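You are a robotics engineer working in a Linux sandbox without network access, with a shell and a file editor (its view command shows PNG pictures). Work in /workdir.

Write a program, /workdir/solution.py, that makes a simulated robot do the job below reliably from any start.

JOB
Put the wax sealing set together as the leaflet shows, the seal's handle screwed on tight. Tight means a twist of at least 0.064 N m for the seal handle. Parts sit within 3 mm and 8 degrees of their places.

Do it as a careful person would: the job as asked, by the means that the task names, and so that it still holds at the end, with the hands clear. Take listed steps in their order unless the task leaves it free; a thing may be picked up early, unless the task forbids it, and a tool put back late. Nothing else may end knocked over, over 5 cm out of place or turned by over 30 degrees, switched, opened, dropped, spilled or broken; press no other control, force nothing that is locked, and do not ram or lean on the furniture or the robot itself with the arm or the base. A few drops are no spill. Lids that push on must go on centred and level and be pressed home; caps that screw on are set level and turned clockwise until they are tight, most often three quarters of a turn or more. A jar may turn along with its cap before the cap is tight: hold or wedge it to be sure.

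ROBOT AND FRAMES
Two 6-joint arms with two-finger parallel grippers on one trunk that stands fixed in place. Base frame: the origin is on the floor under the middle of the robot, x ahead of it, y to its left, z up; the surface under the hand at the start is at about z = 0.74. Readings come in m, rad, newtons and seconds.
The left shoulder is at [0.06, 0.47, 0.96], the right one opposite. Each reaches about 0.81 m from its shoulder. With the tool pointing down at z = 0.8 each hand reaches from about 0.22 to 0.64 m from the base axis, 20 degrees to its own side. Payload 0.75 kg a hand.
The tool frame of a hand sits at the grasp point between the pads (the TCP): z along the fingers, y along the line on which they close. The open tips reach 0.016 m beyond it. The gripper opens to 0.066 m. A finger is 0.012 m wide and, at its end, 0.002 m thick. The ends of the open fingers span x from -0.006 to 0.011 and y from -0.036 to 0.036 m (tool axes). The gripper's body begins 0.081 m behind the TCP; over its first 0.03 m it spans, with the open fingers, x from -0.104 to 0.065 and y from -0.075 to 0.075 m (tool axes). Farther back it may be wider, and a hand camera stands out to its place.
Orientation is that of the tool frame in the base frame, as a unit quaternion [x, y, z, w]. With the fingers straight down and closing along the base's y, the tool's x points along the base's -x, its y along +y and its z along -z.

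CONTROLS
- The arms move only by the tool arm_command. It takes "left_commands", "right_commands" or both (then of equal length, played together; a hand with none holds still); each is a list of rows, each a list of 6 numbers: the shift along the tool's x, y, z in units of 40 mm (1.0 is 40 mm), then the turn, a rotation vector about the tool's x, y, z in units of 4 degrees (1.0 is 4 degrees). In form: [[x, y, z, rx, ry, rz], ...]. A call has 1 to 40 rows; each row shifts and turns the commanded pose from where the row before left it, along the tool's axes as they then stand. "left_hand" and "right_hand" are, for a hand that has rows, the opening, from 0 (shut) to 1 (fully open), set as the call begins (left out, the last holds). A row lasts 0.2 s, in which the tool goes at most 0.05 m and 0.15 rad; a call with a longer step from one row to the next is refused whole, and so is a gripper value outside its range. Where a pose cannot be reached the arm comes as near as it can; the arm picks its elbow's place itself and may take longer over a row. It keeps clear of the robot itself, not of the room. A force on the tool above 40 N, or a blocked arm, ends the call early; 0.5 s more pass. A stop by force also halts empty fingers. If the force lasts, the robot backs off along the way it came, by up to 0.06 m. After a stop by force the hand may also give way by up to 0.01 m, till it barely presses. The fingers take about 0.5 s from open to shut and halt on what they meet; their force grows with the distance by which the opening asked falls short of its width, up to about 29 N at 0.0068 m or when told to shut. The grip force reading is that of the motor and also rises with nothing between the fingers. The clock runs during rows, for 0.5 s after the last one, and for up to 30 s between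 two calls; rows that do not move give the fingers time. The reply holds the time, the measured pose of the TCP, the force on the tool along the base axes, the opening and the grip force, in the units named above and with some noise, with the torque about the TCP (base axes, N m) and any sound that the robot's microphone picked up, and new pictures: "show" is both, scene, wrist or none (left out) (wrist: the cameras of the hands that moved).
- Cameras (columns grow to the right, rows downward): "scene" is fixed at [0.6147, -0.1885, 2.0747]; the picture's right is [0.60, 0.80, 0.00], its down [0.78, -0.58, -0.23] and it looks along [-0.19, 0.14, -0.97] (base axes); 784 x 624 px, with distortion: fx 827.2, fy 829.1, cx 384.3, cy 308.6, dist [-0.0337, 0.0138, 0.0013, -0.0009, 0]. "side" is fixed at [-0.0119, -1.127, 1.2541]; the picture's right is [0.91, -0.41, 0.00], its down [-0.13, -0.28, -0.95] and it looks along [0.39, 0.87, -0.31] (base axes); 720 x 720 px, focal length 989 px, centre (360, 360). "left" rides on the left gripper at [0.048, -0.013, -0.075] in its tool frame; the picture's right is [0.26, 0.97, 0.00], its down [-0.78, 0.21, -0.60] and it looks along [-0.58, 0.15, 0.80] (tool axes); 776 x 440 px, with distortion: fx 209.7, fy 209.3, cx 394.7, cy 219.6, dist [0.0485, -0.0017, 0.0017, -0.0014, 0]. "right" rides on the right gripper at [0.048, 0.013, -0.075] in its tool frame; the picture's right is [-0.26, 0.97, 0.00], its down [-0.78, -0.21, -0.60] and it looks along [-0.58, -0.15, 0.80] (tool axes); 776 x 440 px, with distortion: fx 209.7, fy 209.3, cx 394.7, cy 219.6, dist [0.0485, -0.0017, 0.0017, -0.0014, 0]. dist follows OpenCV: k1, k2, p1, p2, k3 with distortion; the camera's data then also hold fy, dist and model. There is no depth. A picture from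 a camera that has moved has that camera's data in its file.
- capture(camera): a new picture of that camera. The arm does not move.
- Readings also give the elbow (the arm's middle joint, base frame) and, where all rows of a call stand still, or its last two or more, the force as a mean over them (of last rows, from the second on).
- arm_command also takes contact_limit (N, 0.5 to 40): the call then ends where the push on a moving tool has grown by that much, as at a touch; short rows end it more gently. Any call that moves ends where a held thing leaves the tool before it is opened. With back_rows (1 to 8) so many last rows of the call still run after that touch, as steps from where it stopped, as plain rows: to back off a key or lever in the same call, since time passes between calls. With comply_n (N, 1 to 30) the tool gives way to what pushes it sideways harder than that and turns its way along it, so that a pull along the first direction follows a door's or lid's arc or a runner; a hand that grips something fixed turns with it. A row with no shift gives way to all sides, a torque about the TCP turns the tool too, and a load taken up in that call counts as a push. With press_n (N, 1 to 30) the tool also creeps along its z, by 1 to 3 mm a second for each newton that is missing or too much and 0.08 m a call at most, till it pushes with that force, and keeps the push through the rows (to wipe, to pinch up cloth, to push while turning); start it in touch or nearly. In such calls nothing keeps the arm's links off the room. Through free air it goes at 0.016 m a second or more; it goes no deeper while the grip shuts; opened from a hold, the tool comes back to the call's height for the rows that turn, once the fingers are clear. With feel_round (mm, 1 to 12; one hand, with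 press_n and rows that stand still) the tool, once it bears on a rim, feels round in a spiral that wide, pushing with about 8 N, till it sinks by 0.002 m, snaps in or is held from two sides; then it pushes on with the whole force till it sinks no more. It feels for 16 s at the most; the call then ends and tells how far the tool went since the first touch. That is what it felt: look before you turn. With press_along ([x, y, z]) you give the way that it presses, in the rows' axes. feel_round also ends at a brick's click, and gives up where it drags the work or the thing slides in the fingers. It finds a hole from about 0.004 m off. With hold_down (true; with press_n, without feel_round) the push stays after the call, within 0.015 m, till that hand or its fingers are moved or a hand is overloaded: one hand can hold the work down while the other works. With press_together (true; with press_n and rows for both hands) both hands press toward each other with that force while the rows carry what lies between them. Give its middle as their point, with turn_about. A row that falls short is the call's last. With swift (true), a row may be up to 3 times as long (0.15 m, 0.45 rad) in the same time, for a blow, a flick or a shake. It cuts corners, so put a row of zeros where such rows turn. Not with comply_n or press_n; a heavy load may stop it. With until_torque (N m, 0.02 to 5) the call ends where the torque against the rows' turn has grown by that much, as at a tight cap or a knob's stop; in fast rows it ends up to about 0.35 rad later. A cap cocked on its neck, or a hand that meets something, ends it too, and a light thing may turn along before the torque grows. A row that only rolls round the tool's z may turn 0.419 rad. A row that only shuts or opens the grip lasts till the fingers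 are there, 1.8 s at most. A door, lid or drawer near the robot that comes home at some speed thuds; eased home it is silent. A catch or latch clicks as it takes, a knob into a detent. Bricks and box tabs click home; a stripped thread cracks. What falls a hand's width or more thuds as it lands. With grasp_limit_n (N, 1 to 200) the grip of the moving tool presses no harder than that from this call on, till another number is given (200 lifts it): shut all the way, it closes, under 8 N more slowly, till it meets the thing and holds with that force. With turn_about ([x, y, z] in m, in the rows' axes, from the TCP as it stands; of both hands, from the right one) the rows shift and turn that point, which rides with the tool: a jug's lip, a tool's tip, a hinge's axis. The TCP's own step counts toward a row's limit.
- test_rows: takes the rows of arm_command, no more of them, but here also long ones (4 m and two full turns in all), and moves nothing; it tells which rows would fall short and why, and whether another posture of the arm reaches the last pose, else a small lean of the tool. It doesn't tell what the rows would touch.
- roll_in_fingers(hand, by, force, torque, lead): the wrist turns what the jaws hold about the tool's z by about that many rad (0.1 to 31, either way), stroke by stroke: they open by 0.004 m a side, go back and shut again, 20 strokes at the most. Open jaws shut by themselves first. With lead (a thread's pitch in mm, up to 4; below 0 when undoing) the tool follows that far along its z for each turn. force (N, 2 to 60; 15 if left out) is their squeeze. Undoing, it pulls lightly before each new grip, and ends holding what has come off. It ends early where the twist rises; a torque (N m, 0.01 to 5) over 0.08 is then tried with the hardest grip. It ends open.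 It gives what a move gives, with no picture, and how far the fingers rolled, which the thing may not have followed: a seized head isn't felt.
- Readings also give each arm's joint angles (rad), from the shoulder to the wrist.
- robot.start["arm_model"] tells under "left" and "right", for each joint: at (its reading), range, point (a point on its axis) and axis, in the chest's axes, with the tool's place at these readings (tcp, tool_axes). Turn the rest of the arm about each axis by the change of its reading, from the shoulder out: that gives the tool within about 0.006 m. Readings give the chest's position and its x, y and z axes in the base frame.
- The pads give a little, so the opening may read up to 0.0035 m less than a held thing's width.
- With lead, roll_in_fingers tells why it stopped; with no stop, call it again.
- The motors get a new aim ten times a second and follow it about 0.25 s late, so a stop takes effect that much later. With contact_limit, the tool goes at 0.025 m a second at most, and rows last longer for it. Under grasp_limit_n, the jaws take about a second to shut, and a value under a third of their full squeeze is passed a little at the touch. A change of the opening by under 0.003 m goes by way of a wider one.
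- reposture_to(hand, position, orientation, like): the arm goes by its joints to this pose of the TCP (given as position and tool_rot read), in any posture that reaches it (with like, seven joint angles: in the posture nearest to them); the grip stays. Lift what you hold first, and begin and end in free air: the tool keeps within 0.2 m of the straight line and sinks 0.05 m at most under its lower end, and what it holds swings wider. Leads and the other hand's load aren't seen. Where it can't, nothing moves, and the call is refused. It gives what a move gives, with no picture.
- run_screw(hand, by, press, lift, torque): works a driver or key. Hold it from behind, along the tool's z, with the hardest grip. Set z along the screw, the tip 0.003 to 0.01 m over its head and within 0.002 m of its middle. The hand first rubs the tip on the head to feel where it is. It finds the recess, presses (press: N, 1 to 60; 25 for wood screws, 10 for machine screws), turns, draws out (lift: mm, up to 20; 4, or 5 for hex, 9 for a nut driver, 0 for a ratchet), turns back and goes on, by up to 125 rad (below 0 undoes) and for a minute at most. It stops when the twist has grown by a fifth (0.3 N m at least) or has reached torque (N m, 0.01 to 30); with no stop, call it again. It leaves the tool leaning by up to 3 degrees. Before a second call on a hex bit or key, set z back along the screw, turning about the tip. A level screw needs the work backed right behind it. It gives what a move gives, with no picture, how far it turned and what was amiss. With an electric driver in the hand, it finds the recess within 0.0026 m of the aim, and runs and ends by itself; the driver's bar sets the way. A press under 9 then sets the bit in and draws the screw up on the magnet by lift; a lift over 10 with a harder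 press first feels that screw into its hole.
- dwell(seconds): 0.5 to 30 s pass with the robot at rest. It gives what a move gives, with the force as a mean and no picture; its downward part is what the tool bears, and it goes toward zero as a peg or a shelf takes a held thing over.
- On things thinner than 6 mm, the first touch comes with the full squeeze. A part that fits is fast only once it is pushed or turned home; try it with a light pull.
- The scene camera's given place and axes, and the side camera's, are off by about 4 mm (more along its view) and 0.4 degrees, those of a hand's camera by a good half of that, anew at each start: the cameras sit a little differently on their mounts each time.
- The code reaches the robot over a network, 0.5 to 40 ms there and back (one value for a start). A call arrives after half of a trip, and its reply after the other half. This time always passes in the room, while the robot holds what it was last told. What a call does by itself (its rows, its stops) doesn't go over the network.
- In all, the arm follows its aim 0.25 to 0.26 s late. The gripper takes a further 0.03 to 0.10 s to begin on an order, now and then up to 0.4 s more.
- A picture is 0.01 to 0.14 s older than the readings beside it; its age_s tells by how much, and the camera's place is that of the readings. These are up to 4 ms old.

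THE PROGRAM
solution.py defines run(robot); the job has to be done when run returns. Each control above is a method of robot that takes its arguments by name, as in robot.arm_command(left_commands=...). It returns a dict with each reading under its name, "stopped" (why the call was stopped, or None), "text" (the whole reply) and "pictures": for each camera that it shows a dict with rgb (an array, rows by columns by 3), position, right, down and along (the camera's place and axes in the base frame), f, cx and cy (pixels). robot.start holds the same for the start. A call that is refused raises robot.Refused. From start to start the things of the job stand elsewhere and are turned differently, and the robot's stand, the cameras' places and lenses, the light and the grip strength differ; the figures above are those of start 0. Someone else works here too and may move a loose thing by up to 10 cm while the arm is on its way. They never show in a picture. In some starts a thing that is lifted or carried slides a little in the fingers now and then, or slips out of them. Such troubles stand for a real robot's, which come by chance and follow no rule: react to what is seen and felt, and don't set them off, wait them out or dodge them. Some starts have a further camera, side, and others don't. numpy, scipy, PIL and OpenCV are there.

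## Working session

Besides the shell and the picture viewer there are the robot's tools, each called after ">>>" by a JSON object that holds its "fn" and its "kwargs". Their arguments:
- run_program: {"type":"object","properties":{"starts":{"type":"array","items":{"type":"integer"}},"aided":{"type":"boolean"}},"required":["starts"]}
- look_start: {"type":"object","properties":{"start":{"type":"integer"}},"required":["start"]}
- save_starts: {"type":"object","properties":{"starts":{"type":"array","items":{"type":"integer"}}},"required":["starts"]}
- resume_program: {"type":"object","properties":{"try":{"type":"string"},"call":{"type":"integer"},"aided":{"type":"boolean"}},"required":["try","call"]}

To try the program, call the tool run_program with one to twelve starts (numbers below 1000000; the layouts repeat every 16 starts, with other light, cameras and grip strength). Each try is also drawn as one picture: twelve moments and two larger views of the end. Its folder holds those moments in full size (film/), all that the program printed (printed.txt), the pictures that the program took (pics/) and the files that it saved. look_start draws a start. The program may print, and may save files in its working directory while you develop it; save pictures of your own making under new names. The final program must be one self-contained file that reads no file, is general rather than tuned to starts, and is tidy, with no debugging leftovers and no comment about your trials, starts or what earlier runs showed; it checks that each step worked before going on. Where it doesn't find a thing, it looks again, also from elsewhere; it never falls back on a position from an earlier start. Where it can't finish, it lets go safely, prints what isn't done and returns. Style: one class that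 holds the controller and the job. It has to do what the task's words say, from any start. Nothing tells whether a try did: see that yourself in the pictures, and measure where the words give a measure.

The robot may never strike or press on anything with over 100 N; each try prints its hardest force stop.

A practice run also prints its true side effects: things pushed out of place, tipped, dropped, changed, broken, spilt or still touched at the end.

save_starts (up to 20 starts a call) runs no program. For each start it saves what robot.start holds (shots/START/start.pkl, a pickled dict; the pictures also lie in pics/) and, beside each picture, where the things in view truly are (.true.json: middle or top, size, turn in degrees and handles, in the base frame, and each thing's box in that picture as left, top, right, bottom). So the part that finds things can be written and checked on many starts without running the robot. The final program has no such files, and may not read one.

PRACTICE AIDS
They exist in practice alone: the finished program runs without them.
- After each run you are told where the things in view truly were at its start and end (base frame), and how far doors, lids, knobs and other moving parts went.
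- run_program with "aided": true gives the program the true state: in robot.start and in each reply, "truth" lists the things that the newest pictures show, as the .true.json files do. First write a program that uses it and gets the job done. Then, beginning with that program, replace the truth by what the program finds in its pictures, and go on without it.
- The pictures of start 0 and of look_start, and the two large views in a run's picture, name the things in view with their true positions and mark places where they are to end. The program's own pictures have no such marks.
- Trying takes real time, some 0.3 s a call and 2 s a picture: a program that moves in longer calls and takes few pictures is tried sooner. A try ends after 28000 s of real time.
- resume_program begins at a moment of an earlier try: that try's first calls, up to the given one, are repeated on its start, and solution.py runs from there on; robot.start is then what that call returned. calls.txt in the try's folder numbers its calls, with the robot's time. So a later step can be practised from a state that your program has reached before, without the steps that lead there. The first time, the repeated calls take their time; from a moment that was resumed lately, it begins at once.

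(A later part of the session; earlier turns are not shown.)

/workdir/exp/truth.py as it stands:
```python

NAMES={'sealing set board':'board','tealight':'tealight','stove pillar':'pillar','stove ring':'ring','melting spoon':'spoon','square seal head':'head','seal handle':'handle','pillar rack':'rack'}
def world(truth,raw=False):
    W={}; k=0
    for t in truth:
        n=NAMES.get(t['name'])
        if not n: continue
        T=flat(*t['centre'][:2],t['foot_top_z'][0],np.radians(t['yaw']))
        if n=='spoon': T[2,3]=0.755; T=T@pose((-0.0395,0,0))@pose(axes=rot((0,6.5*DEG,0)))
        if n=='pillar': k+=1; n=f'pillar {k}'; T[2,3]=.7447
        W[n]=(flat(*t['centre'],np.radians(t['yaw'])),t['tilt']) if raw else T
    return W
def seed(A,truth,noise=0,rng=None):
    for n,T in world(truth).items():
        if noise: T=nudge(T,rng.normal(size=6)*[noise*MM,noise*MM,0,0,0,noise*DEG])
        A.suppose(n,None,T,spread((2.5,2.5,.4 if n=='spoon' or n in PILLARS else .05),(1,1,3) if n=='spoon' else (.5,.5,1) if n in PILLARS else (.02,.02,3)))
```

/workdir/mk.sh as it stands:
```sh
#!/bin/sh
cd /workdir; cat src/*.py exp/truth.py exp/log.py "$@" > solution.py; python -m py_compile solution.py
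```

```bash
cd /workdir; cat src/b_belief.py; sed -n 1,330p src/a_geo.py | grep -n "" | sed -n 150,330p | cut -d: -f2-
```

```text
# ------------------------------------------------------------------ the controller and the job

# The belief has six numbers for each of these.
BLOCKS = [hand + suffix for hand in SIDES for suffix in (" joints", "", " camera")] + ["scene", *SHAPES]
SLOT = {name: slice(6 * i, 6 * i + 6) for i, name in enumerate(BLOCKS)}
# Doubts of a pose: of any fit, of a thing at rest, and after what may befall a part or a hand.
FIT_DOUBT, NO_DOUBT, RESTING = spread(0.1, 0.1), spread(0, 0), spread((2, 2, 0.1), (0.05, 0.05, 3))
SHIFTED, SLID = spread((4, 4, 0.3), (0.3, 0.3, 6)), spread((2.5, 0.3, 2.5), (1, 7, 1))
JOLTED, SWAYED = spread(3, 5), spread(3, 0.5)
# Shares of a thing's edges that a picture shows; a faint thing shows only so many of them at best.
ABSENT, FOUND, PLAIN, FAINT = 0.42, 0.55, 0.75, {"tealight": 0.8}
# Room kept on the way, the fingers' play before a grasp and after it, and their opening between strokes (m).
CLEARANCE, PLAY, RELEASE, STROKE_OPENING = 0.016, 0.019, 0.014, 0.04
# Costs in planning: of a joint near its end, and of a pillar stood up on the bare table.
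AWKWARD, WOBBLY = 20.0, 2.0
# The twist that counts as firm, twice what the job asks, and the wrist's own share of the reading (N m).
FIRM_TWIST, ROLL_FRICTION = 0.14, 0.03
# How hard the hand bears down on the seal while it turns the handle (N).
PRESS = 6.0


class Assembler:
    """The controller and the job. A step that fails raises RuntimeError, and is tried again.

    The belief is a tree: local holds each thing's pose in the frame of its parent (a hand, the board, the rack,
    or None for the base), offset the errors of the joints' readings, and cov the doubt about them all.
    aim is what the joints are told, and lag and friction how far they stay behind it.
    """

    def __init__(self, robot):
        self.robot, self.reply = robot, robot.start
        self.rng = np.random.default_rng(0)
        self.local, self.parent = {}, {}
        self.cov = np.zeros((6 * len(BLOCKS),) * 2)
        self.offset = {hand: np.zeros(6) for hand in SIDES}
        self.joints = {hand: self.read_joints(hand) for hand in SIDES}
        self.aim = {hand: self.joints[hand].copy() for hand in SIDES}
        self.lag = {hand: SAG.copy() for hand in SIDES}
        self.friction = {hand: FRICTION.copy() for hand in SIDES}
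        self.way = {hand: np.zeros(6) for hand in SIDES}
        self.failed_at = {hand: [] for hand in SIDES}
        for hand in SIDES:
            self.suppose(hand, None, pose(), spread(1, 0.2))
            self.suppose(hand + " camera", hand, MOUNTS[hand], spread(2.3, 0.2))
            self.loosen(hand + " joints", np.diag(np.repeat([1.2, 2.8], 3) * DEG) ** 2)
        self.suppose("scene", None, make_view(robot.start["pictures"]["scene"]).given, spread((4, 4, 7), 0.4))
        self.calibrated, self.aligned = set(), set()
        self.lost, self.doubted, self.missed, self.left_at = set(SHAPES), set(), [], {}
        self.fumbles, self.turned, self.tight = 0, 0.0, False
        self.clutter, self.ground, self.leaflet = np.zeros((0, 3)), np.zeros((0, 3)), 0.59

    # -------------------------------------------------------------- the belief

    def suppose(self, name, parent, T, doubt):
        """Forgets what was known of a thing and takes it to be at T in its parent's frame."""
        self.local[name], self.parent[name] = T, parent
        self.cov[SLOT[name]] = self.cov[:, SLOT[name]] = 0
        self.loosen(name, doubt)

    def loosen(self, name, doubt):
        self.cov[SLOT[name], SLOT[name]] += doubt

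    def frame(self, name):
        """A thing's pose in the base frame, and how it moves (at the base's origin) with the belief."""
        J = np.zeros((6, len(self.cov)))
        if name is None:
            return pose(), J
        if name in SIDES:
            q = self.joints[name] + self.offset[name]
            outer, J[:, SLOT[name + " joints"]] = forward(name, q)[0], jacobian(name, q, np.zeros(3))
        else:
            outer, J = self.frame(self.parent[name])
        T = outer @ self.local[name]
        J[:, SLOT[name]] = lever(-T[:3, 3]) @ np.kron(np.eye(2), outer[:3, :3])
        return T, J

    def where(self, name):
        return self.frame(name)[0]

    def relative(self, name, other):
        """A thing's pose in another's frame, and how a step of it there follows from the belief."""
        (T, J), (U, K) = self.frame(name), self.frame(other)
        return inv(U) @ T, np.kron(np.eye(2), U[:3, :3].T) @ lever(T[:3, 3]) @ (J - K)

    def attach(self, name, parent):
        """From now on the thing moves with this parent."""
        change = np.eye(len(self.cov))
        self.local[name], change[SLOT[name]] = self.relative(name, parent)
        self.parent[name], self.cov = parent, change @ self.cov @ change.T

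    def relabel(self, name, turn):
        """Gives a part other axes, by a turn that leaves its shape as it is."""
        T, change = self.local[name], np.eye(len(self.cov))
        change[SLOT[name], SLOT[name]] = lever(T[:3, :3] @ turn[:3, 3])
        self.local[name], self.cov = T @ turn, change @ self.cov @ change.T

    def correct(self, name, other, found, information):
        """Takes in that a thing is at the pose found in another's frame, with that information."""
        total = np.zeros(len(self.cov))
        for _ in range(3):
            T, J = self.relative(name, other)
            gain = self.cov @ J.T
            doubt = J @ gain + FIT_DOUBT
            change = gain @ np.linalg.solve(doubt, gap(T, found) + J @ total) - total
            total += change
            for hand in SIDES:
                self.offset[hand] += change[SLOT[hand + " joints"]]
            for thing in self.local:
                self.local[thing] = nudge(self.local[thing], change[SLOT[thing]])
        self.cov -= gain @ np.linalg.solve(np.eye(6) + information @ doubt, information) @ gain.T
        self.cov = (self.cov + self.cov.T) / 2

    def read_joints(self, hand):
        return backward(hand, pose(self.reply[hand + "_position"],
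                                   Rotation.from_quat(self.reply[hand + "_tool_rot"]).as_matrix()))

    def width(self, hand):
        return self.reply[hand + "_grip_width"]

    def note_joints(self, hand, q):
        """The arm has gone to these readings; the farther it went, the less is known of its errors."""
        change = np.abs(q - self.joints[hand])
        self.joints[hand] = q
        self.loosen(hand + " joints", np.diag(np.minimum(change, 0.6)) * (0.15 * DEG) ** 2)
        kept = np.exp(-change @ [2, 2, 1, 0.5, 0.5, 0.3])
        self.cov[SLOT[hand]] *= kept
        self.cov[:, SLOT[hand]] *= kept
        self.local[hand] = nudge(pose(), kept * gap(pose(), self.local[hand]))
        self.loosen(hand, (1 - kept ** 2) * spread(1, 0.2) + spread(0.1, 0.02))

    # -------------------------------------------------------------- seeing

    def parts(self):
        return [name for name in SHAPES if name in self.local]

    def edges_of(self, view, name, T=None):
        """The edge rows that the view should show of a thing, where it is believed to be or at T."""
        back = inv(self.where(view.camera))
        others = [(SHAPES[other], back @ self.where(other)) for other in self.parts() if other != name]
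        return outline(view, SHAPES[name], back @ (self.where(name) if T is None else T), others)

    def measure(self, view, name, rows, extra=NO_DOUBT):
        """Fits a thing's edge rows to the picture, within the belief's doubt and an extra one (its or the hand's)."""
        T, J = self.relative(name, view.camera)
        loose = self.parent[view.camera] if extra is SWAYED else name
        fit = locate(view, T, rows, J @ self.cov @ J.T + J[:, SLOT[loose]] @ extra @ J[:, SLOT[loose]].T, self.rng)
        fit.loose, fit.extra, fit.share = loose, extra, fit.share / FAINT.get(name, 1)
        return fit

    def accept(self, view, name, fit):
        self.loosen(fit.loose, fit.extra)
        self.correct(name, view.camera, fit.pose, fit.information)

    def turn_ring(self, view):
        """Only its three small holes tell how the ring is turned, so all turns are tried."""
        T, turns = self.relative("ring", view.camera)[0], np.arange(-60, 60) * DEG
        scores = edge_scores(view, np.array([T @ flat(0, 0, 0, turn) for turn in turns]), RING_HOLES, 1)
        if scores.max() > 1.15 * scores[np.abs(turns) < 2.5 * DEG].max() + 0.01:
            self.local["ring"] = self.local["ring"] @ flat(0, 0, 0, turns[scores.argmax()])

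    def topple_head(self, view, fit):
        """Tries all the ways in which a fallen head may lie; gives a plainly better fit, or else this one."""
        camera, centre = self.where(view.camera), LOOKS["head"].patches.mean(0)
        eye, middle, doubt = camera[:3, 3], apply(camera @ fit.pose, centre), spread((2.5, 2.5, 0.5), (1, 1, 8))
        best, spot = fit, eye + (middle - eye) * (eye[2] - TABLE) / (eye[2] - middle[2])
        for rest, yaw in product(LOOKS["head"].rests, np.arange(0, 360, 20) * DEG):
            anchor = apply(rest, centre)
            T = flat(*lifted(spot, eye, anchor[2])[:2], TABLE, yaw) @ pose(anchor * [-1, -1, 0]) @ rest
            best = max(best, self.fit_at(view, "head", T, doubt) or best, key=lambda fit: fit.share)
        if best.share < max(0.7, fit.share + 0.1):
            return fit
        self.suppose("head", None, camera @ best.pose, doubt)
        return self.measure(view, "head", self.edges_of(view, "head"))

    def turn_head(self, view):
        """Only its stud tells which way the head faces if it lies on its side, so both ways are tried."""
        T, flip = self.where("head"), pose(12 * MM * UP, rot((np.pi, 0, 0)))

        def share(U):
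            rows = self.edges_of(view, "head", U)
            stud, seen = rows[rows[:, 0, 2] > 12.5 * MM], inv(self.where(view.camera)) @ U
            return locate(view, seen, stud, spread(0.5, 1), self.rng).share if len(stud) > 3 else 0.65

        if self.parent["head"] is None and abs(T[2, 2]) < 0.3 and share(T @ flip) > share(T) + 0.25:
            self.relabel("head", flip)

    def take_in(self, view, needed=()):
        """Matches every part that the view shows enough of, the plainest first; gives those found.

        A needed part that fits poorly is sought more widely. A part on the board that does not show is doubted.
        """
        counts = {name: len(self.edges_of(view, name)) for name in self.parts()}
        found = []
        for name in sorted(counts, key=counts.get, reverse=True):
            if counts[name] < 20 or len(rows := self.edges_of(view, name)) < 20:
                continue
            fit = self.measure(view, name, rows)
            moved, upset = SLID if self.parent[name] in SIDES else SHIFTED, JOLTED if name in PARTS else SWAYED
            searches = [(NO_DOUBT, PLAIN, FOUND), (moved, 0.9, 0.6), (upset, 0.7, 0.7), (5 * moved, 0.7, PLAIN)]
            for extra, below, least in searches:
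                if name in needed and fit.share < below:
                    wider = self.measure(view, name, rows, extra)
                    fit = wider if wider.share > max(fit.share + max(0.08, 12 / len(rows)), least) else fit
            fallen = name in needed and name in self.left_at and self.parent[name] is None
            if name == "head" and fallen and fit.share < PLAIN:
                fit = self.topple_head(view, fit)
            if fit.share >= (FOUND if name in needed else PLAIN):
                self.accept(view, name, fit)
                if name == "ring" and name in needed:
                    self.turn_ring(view)
                if name == "head" and name in needed:
                    self.turn_head(view)
                self.doubted.discard(name)
                found.append(name)
            elif fit.share < ABSENT and len(rows) > 50 and self.parent[name] == "board":
                self.doubted.add(name)
        return found

    def find_fingers(self, view, hand):
        """Finds how the camera sits on the hand from the fingers' edges."""
        ends = both_fingers(FINGER_EDGES, self.width(hand)).reshape(-1, 2, 3)
        rows = np.array([(a + t * (b - a), unit(b - a), 0 * a) for a, b in ends for t in np.linspace(0, 1, 20)])
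        fit = self.measure(view, hand, rows)
        if fit.share >= PLAIN:
            self.accept(view, hand, fit)
            self.calibrated.add(hand)

    def capture(self, camera):
        """A new view, taken at rest: the scene camera's with the arms masked, or a hand's with its fingers masked."""
        self.take_reply(self.robot.dwell(seconds=0.5))
        view = make_view(self.robot.capture(camera=camera)["pictures"][camera])
        view.camera = camera + " camera" * (camera in SIDES)
        if camera in SIDES:
            self.note_joints(camera, backward(camera, view.given @ inv(MOUNTS[camera])))
            if camera not in self.calibrated:
                self.find_fingers(view, camera)
            for finger in apply(inv(self.local[view.camera]), both_fingers(FINGER, self.width(camera))):
                for k in range(len(finger) - 1):
                    mask_hull(view, finger[k:k + 2], 3)
        for hand in SIDES if camera == "scene" else ():
            back, joints = inv(self.where(camera)), forward(hand, self.joints[hand])[1]
            for box in [*HOUSING, *both_fingers(FINGER, self.width(hand))]:
                mask_hull(view, apply(back @ self.where(hand), box), 7)
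            for link in (joints[1:3], joints[2:4], np.array([joints[4], apply(self.where(hand), -0.13 * UP)])):
                mask_hull(view, apply(back, link), 42)
        return view

    def look(self, hand, *needed, wanted=()):
        """Takes a picture with a hand's camera into the belief; it has to show the needed parts."""
        if name := self.held(hand):
            if not self.holds(hand, name):
                raise RuntimeError(f"the {name} has slipped from the fingers")
            self.loosen(name, spread(0.15, 0.3))
        found = self.take_in(self.capture(hand), {*needed, *wanted})
        if missing := set(needed) - set(found):
            raise self.loss("not where it should be", *missing)
        return found

    def loss(self, trouble, *names):
        """Counts these things as lost, notes where they were missed, and gives the error to raise."""
        self.lost.update(names)
        self.missed += [(name, apply(self.where(name), LOOKS[name].patches.mean(0))[:2]) for name in names]
        return RuntimeError(f"{trouble}: {', '.join(sorted(names))}")
    arc = np.linspace(0, np.pi / 2, 7) if radius else [0.0]
    corners = np.array([at + np.r_[(half - radius) * sign, 0] + radius * heading(a + k * np.pi / 2)
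                        for k, sign in enumerate([(1, 1), (-1, 1), (-1, -1), (1, -1)]) for a in arc])
    sides = np.roll(corners, -1, 0) - corners
    walls = unit(np.cross(sides, UP)) * (-1 if hole else 1)

    def line(start, along, one, other, sharp=True):
        count = max(1, round(norm(along) / MM))
        return edge_rows(start + (np.arange(count)[:, None] + 0.5) / count * along, unit(along), one, other, sharp)

    rims = [line(c, s, w, UP if hole else -UP) for c, s, w in zip(corners, sides, walls)]
    rims += [line(c + height * UP, s, w, UP) for c, s, w in zip(corners, sides, walls)]
    if not hole:
        rims += [line(c, height * UP, walls[i], walls[i - 1], not radius) for i, c in enumerate(corners)]

    def depth(points):
        p = points - at
        x, y = (np.abs(p[..., k]) - half[k] + radius for k in (0, 1))
        side = radius - np.hypot(np.maximum(x, 0), np.maximum(y, 0)) - np.minimum(np.maximum(x, y), 0)
        return np.minimum(np.minimum(side, height - p[..., 2] + hole), p[..., 2])

    return SimpleNamespace(hole=hole, depth=depth, rims=np.concatenate(rims), flanks=lambda eye: (), sides=[])


def shape(*pieces):
    """Solids less holes, with the box round them all and points on their skin."""
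    rims = np.concatenate([piece.rims for piece in pieces])
    body = SimpleNamespace(pieces=pieces, rims=rims, low=rims[:, 0].min(0) - MM, high=rims[:, 0].max(0) + MM)
    top = np.array(list(product(*(np.arange(body.low[k], body.high[k], 5 * MM) for k in (0, 1)), [body.high[2] - MM])))
    sides = [points for piece in pieces for points in piece.sides]
    body.skin = np.concatenate([rims[::4, 0], top[depth_in(body, top) > -0.5 * MM], *sides])
    return body


def depth_in(body, points):
    """About how far the points lie inside a shape; below 0 outside."""
    depth = np.max([piece.depth(points) for piece in body.pieces if not piece.hole], 0)
    for piece in body.pieces:
        if piece.hole:
            depth = np.minimum(depth, -piece.depth(points))
    return depth


def hidden_by(body, points, eye):
    """Which points a shape hides from eye (all in the shape's frame)."""
    ray = unit(eye - points) + 1e-9
    a, b = (body.low - points) / ray, (body.high - points) / ray
    near = np.maximum(np.minimum(a, b).max(1), 0.3 * MM)
    far = np.minimum(np.maximum(a, b).min(1), norm(eye - points))
    hidden = far > near
    if hidden.any():
        t = near[hidden, None] + (far - near)[hidden, None] * np.linspace(0, 1, 20) ** 1.5
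        hidden[hidden] = (depth_in(body, points[hidden, None] + t[..., None] * ray[hidden, None]) > 0.12 * MM).any(1)
    return hidden


# ------------------------------------------------------------------ the arms

SIDES, OTHER = {"left": 1, "right": -1}, {"left": "right", "right": "left"}
# The links (m) and the joints' ranges (rad), from the shoulder out.
UPPER_ARM, FOREARM, HAND = np.array([0.05955, 0, 0.3]), 0.3, 0.1997
LOW, HIGH = np.array([-2.9, -1.75, 0.55, -2.9, 0.2, -2.9]), np.array([2.9, 1.18, 3.0, 2.9, 2.1, 2.9])
# The elbow's angle at full stretch (rad), and how far the wrist keeps from the trunk's axis (m).
STRETCHED, TRUNK = LOW[2] - 0.05, 0.24
# How the soft joints stay behind their aim (rad; the stiffness in N m / rad).
SAG, FRICTION = np.array([0, -16, 7, 0, -7, 0]) * 1e-3, np.array([1.5, 19, 2.5, 1, 1.5, 1.5]) * 1e-3
STIFFNESS, MOST_LAG = np.array([43, 265, 227, 20, 70, 10]), np.array([35, 60, 90, 35, 70, 35]) * 1e-3
# The hand in the tool's frame: fingertip, camera, sections of a finger, boxes round the body, edges in view.
JAW, TIP = 0.066, np.array([2.8, 0, 16.5]) * MM
MOUNTS = {"left": pose(np.array([47.7, -12.6, -75.2]) * MM, rot(np.array([-31.15, -23.96, 72.42]) * DEG)),
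          "right": pose(np.array([47.7, 12.6, -75.2]) * MM, rot(np.array([-25.65, -33.38, 100.8]) * DEG))}
FINGER = np.array([[(7.7, 0, 16.6), (7.7, 2.6, 16.5), (-2, 2.6, 16.5), (-2, 0, 16.6)],
                   [(17.6, 4.5, -32), (17.6, 23, -32), (-19.5, 23, -32), (-19.5, 4.8, -32)],
                   [(23, 5, -42), (24, 28, -42), (-23, 28, -42), (-23, 5.8, -42)],
                   [(24, 6, -72), (24, 34, -72), (-30, 34, -60), (-30, 7, -60)]]) * MM
HOUSING = np.array([list(product(x, y, z)) for x, y, z in [
    ((-30, 30), (-75, 75), (-130, -72)), ((30, 65), (-36, 36), (-120, -72)), ((-112, -30), (-32, 32), (-145, -81))]]) * MM
FINGER_EDGES = np.array([[(7.95, 3.2, 15), (13.6, 14.8, -12.6)], [(-3, 0.33, 13.9), (-21.7, 5.4, -38.3)]]) * MM


def shoulder(hand):
    return np.array([0.06, 0.47 * SIDES[hand], 0.96])


def forward(hand, q):
    """The tool's pose at these joint angles, a point on each joint's axis, and the axes."""
    roll, pitch = -SIDES[hand] * UP, np.array([0.0, 1.0, 0.0])
    links = (0 * UP, UPPER_ARM, FOREARM * UP, 0 * UP, 0 * UP, HAND * UP)
    R, p, points, axes = np.eye(3), shoulder(hand), [], []
    for axis, angle, link in zip((roll, pitch, pitch, roll, pitch, roll), q, links):
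        points.append(p)
        axes.append(R @ axis)
        R = R @ rot(axis * angle)
        p = p + R @ link
    return pose(p, R), np.array(points), np.array(axes)


def jacobian(hand, q, point):
    """How the tool moves at a point (base frame) with each joint."""
    _, points, axes = forward(hand, q)
    return np.c_[np.cross(axes, point - points), axes].T


def backward(hand, T):
    """The joint angles for poses of the tool, elbow up; the arm is stretched where it falls short."""
    x, y, z = np.moveaxis(T[..., :3, 3] - HAND * T[..., :3, 2] - shoulder(hand), -1, 0)
    upper, crank = norm(UPPER_ARM), np.arctan2(UPPER_ARM[0], UPPER_ARM[2])
    bend = np.arccos(np.clip((x * x + y * y + z * z - upper ** 2 - FOREARM ** 2) / (2 * upper * FOREARM), -1, 1))
    swing = np.arctan2(y, x)
    lift = np.arctan2(np.hypot(x, y), z) - np.arctan2(FOREARM * np.sin(bend), upper + FOREARM * np.cos(bend))
    out, sine, cosine = heading(swing), np.sin(lift + bend)[..., None], np.cos(lift + bend)[..., None]
    M = np.stack([cosine * out - sine * UP, np.cross(UP, out), sine * out + cosine * UP], -2) @ T[..., :3, :3]
    s = -SIDES[hand]
    return np.stack([s * swing, lift - crank, bend + crank, s * np.arctan2(M[..., 1, 2], M[..., 0, 2]),
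                     tilt_of(M), s * np.arctan2(M[..., 2, 1], -M[..., 2, 0])], -1)


def bearing(hand, point):
    """The azimuth of a point as seen from a shoulder."""
    return np.arctan2(*(point - shoulder(hand))[1::-1])


def pointing(tip, azimuth, lean):
    """The tool's pose with the fingertips at tip, leaning toward azimuth, closing along a level line."""
    R = rot((0, 0, azimuth)) @ rot((0, np.pi - lean, 0))
    return pose(np.asarray(tip) - R @ TIP, R)


def both_fingers(points, width):
    """Points of one finger, given from its inner face, on both fingers at this opening."""
    return np.array([(points + [0, width / 2, 0]) * [1, side, 1] for side in (1, -1)])


def depth_in_hand(points, width):
    """About how far points (tool frame) lie inside the hand; below 0 outside."""
    x, y, z = points[:, 0], np.abs(points[:, 1]) - width / 2, points[:, 2]
    front, back, inner, outer = (np.interp(-z, -FINGER[:, 0, 2], FINGER[:, corner, axis])
                                 for corner, axis in ((0, 0), (2, 0), (0, 1), (1, 1)))
    depths = [np.min([front - x, x - back, y - inner, 0.9 * (outer - y), FINGER[0, 0, 2] - z], 0)]
    return np.max(depths + [np.minimum(points - box[0], box[-1] - points).min(1) for box in HOUSING], 0)


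# ------------------------------------------------------------------ the parts

# The width of the head's stud, by which the head can be taken only while it stands.
STUD = 4 * MM
# Places on the board, and the holes round the stove's middle (mm).
STOVE, POCKET = np.array([-36, 0, 0]), np.array([54, 0, 0])
HOLES = 31 * heading(np.array([90, 210, 330]) * DEG)
RACK_HOLES = np.array([pose((x * MM, 0, 4.7 * MM)) for x in (-69, -23, 23, 69)])
PILLARS = ("pillar 1", "pillar 2", "pillar 3")
RODS = (*PILLARS, "handle")
SHAPES = {
    "board": shape(slab((170, 92, 14), radius=10.3), lathe([(19.6, 11.3), (19.6, 14)], STOVE, hole=True),
                   slab((25, 25, 3.6), POCKET + 10.4 * UP, hole=True),
                   *(lathe([(4, 6), (4, 14)], STOVE + at, hole=True, unseen=[0]) for at in HOLES)),
    "rack": shape(slab((180, 50, 11.7))),
    "tealight": shape(lathe([(18.7, 0), (18.7, 15)])),
    **dict.fromkeys(PILLARS, shape(lathe([(2.9, 0), (3.9, 1.8), (3.9, 7)], unseen=[2]), lathe([(6, 7), (6, 49)]),
                                   lathe([(3.9, 49), (3.9, 54.2), (2.9, 56)], unseen=[0]))),
    "ring": shape(lathe([(42, 0), (42, 9.7)]), lathe([(17, 0), (17, 9.7)], hole=True),
                  *(lathe([(4.4, 0), (4.4, 9.7)], at, hole=True) for at in HOLES)),
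    "spoon": shape(lathe([(20.9, -1.8), (20.9, 0)]), lathe([(10, -14), (16, -1.8)], unseen=[1]),
                   lathe([(14.8, -1), (14.8, 0)], hole=True, unseen=[0]), slab((24.5, 5.7, 1.8), (32.9, 0, -1.8)),
                   lathe([(3.5, 0), (5.7, 7), (5.7, 55.3)], (44.9, 0, 0.3), rot((0, 88 * DEG, 0)))),
    "head": shape(slab((23.8, 23.8, 12)), lathe([(2, 12), (2, 20.6)], unseen=[0])),
    "handle": shape(lathe([(7, 0), (7, 13.3), (6.3, 23.5), (11.6, 41.2), (11.85, 56.7), (8.9, 63.8)], bands=[1])),
}


def grips(pinch, width, azimuths=range(0, 360, 15), aside=(0,), rolls=(0,), above=0.0, cost=0.0, steepest=70):
    """Ways to take a part (mm, degrees), each as the tool's pose on it, the part's width there and a cost.

    pinch: where the fingertips take it; azimuths, aside, rolls: how the hand may face, stand off and roll
    about the part's x axis; above: how far over the tips the fingers bear on it; steepest: the most it leans.
    """
    ways = []
    leans = np.arange(0, steepest + 1, 5) * DEG
    for off, azimuth, lean, roll in product(aside, np.array(azimuths) * DEG, leans, rolls):
        tip = pinch + rot((0, 0, azimuth)) @ (above * np.tan(lean), off, 2 * np.sin(2 * lean))
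        ways.append((pose(axes=rot((roll * DEG, 0, 0))) @ pointing(tip * MM, azimuth, lean), width * MM, cost))
```

```bash
cd /workdir; ls runs/038_start206/pics | grep png | tr '\n' ' '; awk '$2>600 && $2<1100' runs/038_start206/calls.txt | grep -v arm_command | tr '\n' ';'
```

```text
000_left.png 000_right.png 000_scene.png 000_side.png 006_scene.png 011_left.png 015_left.png 023_right.png 027_right.png 035_left.png 038_left.png 042_left.png 048_left.png 054_left.png 057_left.png 062_left.png 076_left.png 082_left.png 088_left.png 091_left.png 095_left.png 1002_scene.png 1008_left.png 1011_left.png 1017_right.png 1020_right.png 1025_left.png 1028_left.png 1032_right.png 1035_right.png 1038_scene.png 1044_scene.png 1050_left.png 1053_left.png 1059_right.png 1062_right.png 1066_left.png 1069_left.png 1074_right.png 1077_right.png 1080_scene.png 1086_scene.png 108_left.png 1092_left.png 1095_left.png 1101_right.png 1104_right.png 1108_left.png 1111_left.png 1116_right.png 1119_right.png 114_left.png 117_left.png 120_left.png 134_left.png 140_left.png 143_left.png 147_left.png 150_left.png 159_left.png 164_left.png 168_left.png 176_left.png 194_left.png 200_left.png 203_left.png 206_left.png 209_left.png 216_left.png 222_left.png 225_left.png 233_left.png 248_left.png 253_left.png 263_right.png 266_right.png 269_right.png 274_right.png 285_right.png 290_scene.png 294_right.png 297_right.png 301_right.png 307_right.png 312_right.png 316_right.png 326_right.png 355_right.png 362_right.png 367_right.png 373_right.png 376_right.png 379_right.png 385_right.png 389_right.png 393_right.png 400_right.png 412_right.png 417_right.png 423_right.png 426_right.png 429_right.png 436_right.png 441_right.png 445_right.png 455_right.png 464_right.png 469_right.png 476_left.png 479_left.png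 482_left.png 487_left.png 493_left.png 496_left.png 500_left.png 505_left.png 510_left.png 518_right.png 521_right.png 524_right.png 530_right.png 535_right.png 538_right.png 546_right.png 554_right.png 559_right.png 564_right.png 567_right.png 582_right.png 596_right.png 611_right.png 627_right.png 644_right.png 663_right.png 681_right.png 698_right.png 715_right.png 736_right.png 754_right.png 770_right.png 787_right.png 804_right.png 822_right.png 839_right.png 854_right.png 876_scene.png 880_left.png 886_right.png 889_right.png 893_scene.png 897_right.png 901_scene.png 905_left.png 911_right.png 915_right.png 922_left.png 926_scene.png 930_right.png 936_left.png 940_scene.png 944_right.png 950_left.png 954_scene.png 960_scene.png 966_left.png 969_left.png 975_right.png 978_right.png 983_left.png 986_left.png 990_right.png 993_right.png 996_scene.png 491 608.0 s dwell;492 608.0 s capture;494 610.5 s dwell;495 610.5 s capture;502 616.0 s dwell;503 616.0 s capture;509 620.9 s dwell;510 620.9 s capture;514 626.4 s dwell;515 626.4 s capture;519 634.0 s dwell;520 634.0 s capture;522 637.2 s dwell;523 637.3 s capture;536 656.7 s dwell;537 656.7 s capture;550 676.0 s dwell;551 676.0 s capture;564 696.2 s dwell;565 696.2 s capture;580 716.7 s dwell;581 716.7 s capture;596 737.6 s dwell;597 737.6 s capture;615 760.5 s dwell;616 760.5 s capture;632 782.2 s dwell;633 782.2 s capture;648 803.5 s dwell;649 803.5 s capture;665 825.3 s dwell;666 825.3 s capture;685 849.1 s dwell;686 849.1 s capture;703 871.5 s dwell;704 871.5 s capture;719 892.6 s dwell;720 892.6 s capture;735 913.6 s dwell;736 913.6 s capture;752 935.5 s dwell;753 935.5 s capture;769 956.8 s dwell;770 956.9 s capture;786 974.9 s dwell;787 974.9 s capture;801 990.4 s dwell;802 990.4 s capture;815 1003.0 s reposture_to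;822 1019.4 s dwell;823 1019.4 s capture;826 1032.4 s dwell;827 1032.4 s capture;832 1055.7 s dwell;833 1055.7 s capture;835 1058.9 s dwell;836 1059.0 s capture;839 1072.6 s dwell;840 1072.7 s capture;843 1084.8 s dwell;844 1084.8 s capture;847 1098.1 s dwell;848 1098.1 s capture;
```

```bash
cd /workdir; cat > sh2.py <<'E'
import sys,cv2,numpy as np,glob
d=glob.glob(f'runs/{sys.argv[1]}*')[0]; ims=[]
for n in sys.argv[2:]:
    f=glob.glob(f'{d}/pics/{n}_*.png')[0]; im=cv2.imread(f)
    if 'scene' not in f: im=im[::-1,::-1][60:360,230:560]
    im=cv2.resize(im,(396,360),interpolation=cv2.INTER_CUBIC); im=np.uint8(255*(im/255.)**.7); cv2.putText(im,n,(5,20),0,.7,(0,255,255),2); ims.append(im)
while len(ims)%4: ims.append(0*ims[0])
cv2.imwrite('v/b.png',np.vstack([np.hstack(ims[i:i+4]) for i in range(0,len(ims),4)]))
E
python sh2.py 038_start206 554 567 582 627 681 736 770 804 822 839 854 886; sed -n 330,420p src/a_geo.py
```

```text
        ways.append((pose(axes=rot((roll * DEG, 0, 0))) @ pointing(tip * MM, azimuth, lean), width * MM, cost))
    return ways


def side_grips(heights, width, rolls=(-15, 0, 15)):
    """Ways to take a part that lies with its x axis down: at these heights, at any slant, the hand either way round."""
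    return [(flat(0, 0, height * MM, roll * DEG) @ pointing((2.5 * MM, 0, 0), 0, slant * DEG) @ pose(TIP)
             @ flat(0, 0, 0, turn) @ pose(-TIP), width * MM, 1.0)
            for height, roll, slant, turn in product(heights, rolls, range(20, 161, 5), (0, np.pi))]


def labellings(name, T):
    """The turns that leave a part at T as it is and suit its grips: a fallen rod gets its x axis down."""
    if name not in RODS or tilt_of(T) < 45 * DEG:
        return [pose()]
    roll = flat(0, 0, 0, np.arctan2(-T[2, 1], -T[2, 0]))
    return [roll, roll @ pose(56 * MM * UP, rot((np.pi, 0, 0)))][:1 + (name in PILLARS)]


def part(seat, turns, entry, ways, mark=0.0, short=0.0):
    """How a part is handled (mm, degrees).

    seat: its place on the board; turns: by how much it may be turned there; entry: how far over its seat
    it first meets the work; ways: its grips; mark: the point on its x axis by which it is steered; short: how
    far over its seat the lowering aims, so as not to press on the work.
    """
    seats = [flat(*np.array(seat[:3], float) * MM, (seat[3] + turn) * DEG) for turn in range(0, 360, turns)]
    grasps, widths, costs = map(np.array, zip(*ways))
    return SimpleNamespace(seats=np.array(seats), turns=turns * DEG, entry=entry * MM, short=short * MM,
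                           mark=np.array([mark * MM, 0, 0]), grasps=grasps, widths=widths, costs=costs)


PARTS = {
    "tealight": part((-36, 0, 11.3, 0), 15, 2.7, grips((0, 0, 8), 37.5)),
    **{name: part((*(STOVE + at)[:2], 7, 0), 15, 7, grips((0, 0, 30), 12) + side_grips((28, 39), 12))
       for name, at in zip(PILLARS, HOLES)},
    "ring": part((-36, 0, 56, 0), 120, 7, grips((0, 0, 4), 25, aside=(-29.5, 29.5), above=4)),
    "spoon": part((-36, 0, 67.5, -35), 360, 12, grips((62, 0, -2), 11.4, (0, 180), rolls=range(-30, 31, 10)), 30, 1.5),
    "head": part((54, 0, 10.4, 0), 90, 3.6, grips((0, 0, 7.5), 24, (0, 90, 180, 270)) + side_grips([9], 24, [0])
                 + grips((0, 0, 14.5), STUD / MM, cost=0.8, steepest=40)),
    "handle": part((54, 0, 27.3, 0), 15, 3.7, grips((0, 0, 43), 23.5) + side_grips([47], 23.5)),
}
# How the spoon leans, seen from its seat, if it tips off the ring; what a part fits onto; what hides a part.
TIPPED_SPOON = pose(np.array([43, 0, 16]) * MM, rot((0, 53 * DEG, 0)))
UNDER = {"ring": PILLARS, "handle": ("head",)}
COVER = {**dict.fromkeys(("tealight", *PILLARS), "ring"), "head": "handle"}
RING_HOLES = np.concatenate([piece.rims[len(piece.rims) // 2:] for piece in SHAPES["ring"].pieces[2:]])
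# Where the handle is gripped to turn it, the middle of the pads, and the handle's height when screwed home.
KNOB, PAD, HANDLE_HOME = np.array([0, 0, 52]) * MM, np.array([0, 0, 8]) * MM, 23.4 * MM


# ------------------------------------------------------------------ pictures

def make_view(picture):
    """A picture with its lens, the place given for it, and an empty mask of what hides the room."""
    u, _, v = np.linalg.svd(np.column_stack([picture["right"], picture["down"], picture["along"]]))
    rgb = np.asarray(picture["rgb"])
    return SimpleNamespace(
        rgb=rgb, size=np.array(rgb.shape[1::-1]), given=pose(picture["position"], u @ v),
        focal=np.array([picture["f"], picture.get("fy", picture["f"])]),
        centre=np.array([picture["cx"], picture["cy"]]), dist=np.array(picture.get("dist", np.zeros(5)), float),
        tones=cv2.GaussianBlur(rgb.astype(np.float32), (0, 0), 0.6), masked=np.zeros(rgb.shape[:2], np.uint8),
        maps={})


def project(view, points):
    """Pixels of points given in the camera's frame."""
    z = np.maximum(points[..., 2], 1e-3)
    x, y = np.clip(points[..., 0] / z, -3, 3), np.clip(points[..., 1] / z, -3, 3)
    k1, k2, p1, p2, k3 = view.dist
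    r = x * x + y * y
    gain = 1 + r * (k1 + r * (k2 + r * k3))
    return np.stack([x * gain + 2 * p1 * x * y + p2 * (r + 2 * x * x),
                     y * gain + 2 * p2 * x * y + p1 * (r + 2 * y * y)], -1) * view.focal + view.centre


def shows(view, pixels):
    index = np.clip(np.rint(pixels), 0, view.size - 1).astype(int)
    return ((pixels > 3) & (pixels < view.size - 4)).all(-1) & (view.masked[index[..., 1], index[..., 0]] == 0)


def mask_hull(view, points, margin):
    hull = cv2.convexHull(np.rint(project(view, points.reshape(-1, 3))).astype(np.int32))
    cv2.fillConvexPoly(view.masked, hull, 1)
    cv2.polylines(view.masked, [hull], True, 1, 2 * margin + 1)


def outline(view, body, T, others=()):
    """The edges that the view shows of a shape at T (camera frame), as rows of point, tangent, outward."""
    eye = inv(T)[:3, 3]
    stride = max(1, round(2.4 * norm(eye - (body.low + body.high) / 2) / view.focal[0] / MM))
```

View /workdir/v/b.png

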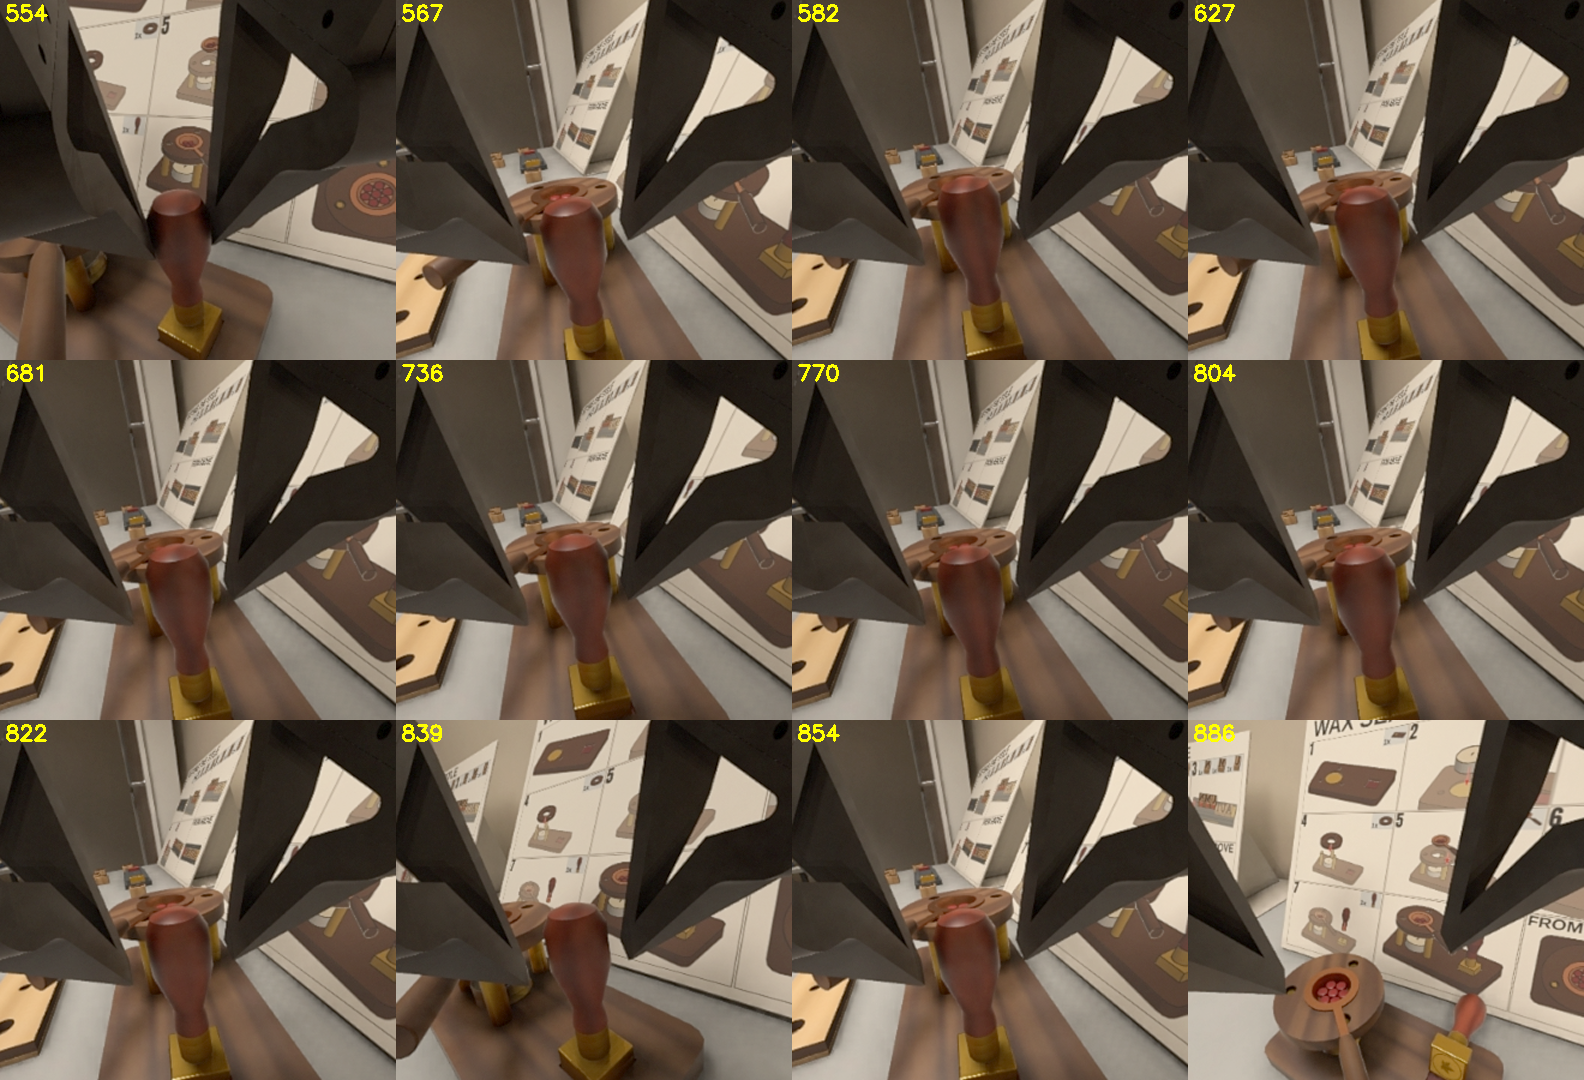

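```bash
cd /workdir; python brief.py 030 031 032 033 | sed 's/ .*screw@/ screw@/' ; ./mk.sh
```

```text
030_109 screw@921r40x17:------------------FF I END 1377
030_110 screw@791r35x21:--------------FF I END 1213
030_81 screw@541r25x29:----------FF I END 925
030_83 screw@572r15x35:--------FF I END 952
030_84 screw@602r25x31:-F------F-FF I END 985
030_85 screw@566r0x37:--------FF I END 945
030_86 screw@679r0x37:-------FF I hea@1018r25~. END 1084
030_87 screw@634r30x27:---------F-FF I END 1060
030_89 screw@902l0x37:--------FF I END 1236
030_90 screw@609l15x31:---------FF I END 949
030_91 screw@667l30x27:-----------F~F I END 1046
030_92 screw@732l40x19:---------------FF I END 1129
031_100 screw@614r15x29:----------FF I END 960
031_102 screw@714r0x37:--------FF I END 1064
031_104 screw@656r0x37:-------FF I END 988
031_105 screw@729l0x37:--------FF I END 1029
031_108 screw@780l40x19:----------------FF I END 1171
031_111 screw@1601r0x37:-FF I END 1708
031_121 screw@716l0x37:--------FF I END 1028
031_125 screw@789r40x17:-----------------FF I END 1211
031_126 screw@653r35x21:--------------FF I END 1059
031_95 screw@702r0x37:--------FF I END 1039
031_96 screw@551r30x23:-------------FF I END 920
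031_99 screw@554r10x33:--------FF I END 911
032_111 screw@664r0x37:--------FF I END 1000
032_127 screw@694r0x37:--------FF I END 1036
032_128 screw@563r30x24:------------FF I END 939
032_129 screw@603r20x28:----------FF I END 959
032_130 screw@631r20x29:----------FF I END 1002
032_131 screw@657r10x33:---------FF I END 1026
032_132 screw@658r15x29:----------FF I END 1026
032_135 screw@1378r25x24:------------FF END 1732
032_138 screw@601l15x31:---------FF I END 919
032_140 screw@872l40x19:-----F----------FF I END 1240
032_141 screw@752r40x17:------------------FF I END 1170
032_142 screw@733r35x21:--------------FF I END 1150
033_135 screw@655r30x26:-----------FF I END 1022
033_146 screw@675r25x29:----------FF I END 1017
033_147 screw@621r15x35:--------FF I END 956
033_149 screw@700r0x37:--------FF I END 1032
033_150 screw@682r0x37:-------FF I END 1017
033_151 screw@655r30x27:-------F---FF I END 1023
033_152 screw@625r0x37:--------FF I END 975
033_153 screw@708l0x37:--------FF I END 1017
033_155 screw@626l30x27:-----------FF I END 973
033_156  S tea@88l20. pil1@145l25 ! is now the measured one! S pil1@194l25. pil2@253l15. pil3@302l15. rin@351r5_T. rin@416l40. spo@491r35 ! is now the measured one! S spo@561r35. spo@625l20. hea@696l15_T. hea@755r30 ! is now the measured one! S hea@841r30 !where it should be: head! S hea@1024r35 !where it should be: head! S !cannot find: head! S !cannot find: head! S !cannot find: head! S hea@1587r30 !where it should be: head! S !cannot find: head! S !cannot find: head! S !cannot find: head! S !cannot find: head! END 2148
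033_163 screw@840r10x33:---------FF I END 1191
033_172 screw@786l40x19:--F------F-------FF I END 1189
```

>>> {"fn": "run_program", "kwargs": {"starts": [206,222], "aided": true}}

```text
start 206: the program ran to its end; ended at 939 s after 746 calls; force stops 0; side effects: none; picture: runs/039_start206/film.png
truly, at the start (base frame, m): sealing set board middle [0.568, -0.005, 0.747], turned -94.0 degrees; tealight middle [0.593, 0.194, 0.747], turned -37.0 degrees; stove pillar middle [0.449, 0.151, 0.773], turned -88.0 degrees; stove pillar middle [0.451, 0.105, 0.773], turned -88.0 degrees; stove pillar middle [0.452, 0.059, 0.773], turned -88.0 degrees; stove ring middle [0.552, -0.214, 0.745], turned 89.0 degrees; melting spoon middle [0.448, -0.135, 0.748], turned -73.0 degrees; square seal head middle [0.371, -0.073, 0.75], turned -51.0 degrees; seal handle middle [0.4, 0.248, 0.773], turned 70.0 degrees; letter-m type block middle [0.476, 0.33, 0.752], turned -87.0 degrees; pillar rack middle [0.451, 0.082, 0.746], turned -88.0 degrees; letter-t type block middle [0.461, 0.41, 0.752], turned -85.0 degrees; letter-u type block middle [0.561, 0.335, 0.752], turned -94.0 degrees; letter-w type block middle [0.426, 0.483, 0.752], turned -86.0 degrees; locking wedge middle [0.411, 0.55, 0.75], turned -10.0 degrees; letter-v type block middle [0.481, 0.545, 0.752], turned -95.0 degrees
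truly, at the end (base frame, m): sealing set board middle [0.568, -0.005, 0.747], turned -95.0 degrees; tealight middle [0.572, 0.03, 0.759], turned -18.0 degrees; stove pillar middle [0.554, 0.005, 0.775], turned -49.0 degrees; stove pillar middle [0.559, 0.059, 0.775], turned -79.0 degrees; stove pillar middle [0.603, 0.027, 0.775], turned -35.0 degrees; stove ring middle [0.572, 0.03, 0.801], turned 26.0 degrees; melting spoon middle [0.547, 0.0, 0.805], turned -130.0 degrees; square seal head middle [0.564, -0.059, 0.761], turned -8.0 degrees; seal handle middle [0.564, -0.059, 0.797], turned 45.0 degrees; maple washi roll middle [0.356, -0.454, 0.755], turned -90.0 degrees; spotted washi roll middle [0.356, -0.527, 0.747], turned -90.0 degrees; letter-w type block middle [0.426, 0.483, 0.752], turned -86.0 degrees; locking wedge middle [0.411, 0.55, 0.75], turned -10.0 degrees; daisy washi roll middle [0.429, -0.454, 0.747], turned -90.0 degrees; striped washi roll middle [0.356, -0.6, 0.747], turned -90.0 degrees; maple washi roll middle [0.429, -0.527, 0.747], turned -90.0 degrees
The set is together and the handle is tight. [P105]

start 222: the program ran to its end; ended at 1074 s after 841 calls; force stops 0; side effects: none; picture: runs/039_start222/film.png
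truly, at the start (base frame, m): sealing set board middle [0.568, -0.005, 0.747], turned -94.0 degrees; tealight middle [0.593, 0.194, 0.747], turned -37.0 degrees; stove pillar middle [0.449, 0.151, 0.773], turned -88.0 degrees; stove pillar middle [0.451, 0.105, 0.773], turned -88.0 degrees; stove pillar middle [0.452, 0.059, 0.773], turned -88.0 degrees; stove ring middle [0.552, -0.214, 0.745], turned 89.0 degrees; melting spoon middle [0.448, -0.135, 0.748], turned -73.0 degrees; square seal head middle [0.371, -0.073, 0.75], turned -51.0 degrees; seal handle middle [0.4, 0.248, 0.773], turned 70.0 degrees; pillar rack middle [0.451, 0.082, 0.746], turned -88.0 degrees; letter-m type block middle [0.476, 0.33, 0.752], turned -87.0 degrees; letter-t type block middle [0.461, 0.41, 0.752], turned -85.0 degrees; letter-u type block middle [0.561, 0.335, 0.752], turned -94.0 degrees; maple washi roll middle [0.356, -0.454, 0.755], turned -90.0 degrees; letter-w type block middle [0.426, 0.483, 0.752], turned -86.0 degrees; daisy washi roll middle [0.429, -0.454, 0.747], turned -90.0 degrees
truly, at the end (base frame, m): sealing set board middle [0.567, -0.004, 0.747], turned -95.0 degrees; tealight middle [0.57, 0.031, 0.759], turned -40.0 degrees; stove pillar middle [0.552, 0.006, 0.775], turned -61.0 degrees; stove pillar middle [0.601, 0.029, 0.775], turned -20.0 degrees; stove pillar middle [0.557, 0.059, 0.775], turned -89.0 degrees; stove ring middle [0.571, 0.032, 0.801], turned 145.0 degrees; melting spoon middle [0.547, 0.003, 0.805], turned -129.0 degrees; square seal head middle [0.562, -0.058, 0.761], turned -8.0 degrees; seal handle middle [0.562, -0.058, 0.797], turned 80.0 degrees; maple washi roll middle [0.356, -0.454, 0.755], turned -90.0 degrees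; spotted washi roll middle [0.356, -0.527, 0.747], turned -90.0 degrees; daisy washi roll middle [0.429, -0.454, 0.747], turned -90.0 degrees; striped washi roll middle [0.356, -0.6, 0.747], turned -90.0 degrees; maple washi roll middle [0.429, -0.527, 0.747], turned -90.0 degrees; letter-t type block middle [0.461, 0.41, 0.752], turned -85.0 degrees; fern washi roll middle [0.429, -0.6, 0.747], turned -90.0 degrees
Step failed: not where it should be: ring [P42]
Step failed: stopped in row 2 (right hand): the held thing left the tool; the commanded pose is now the measured one [P65]
The set is together and the handle is tight. [P131]
```

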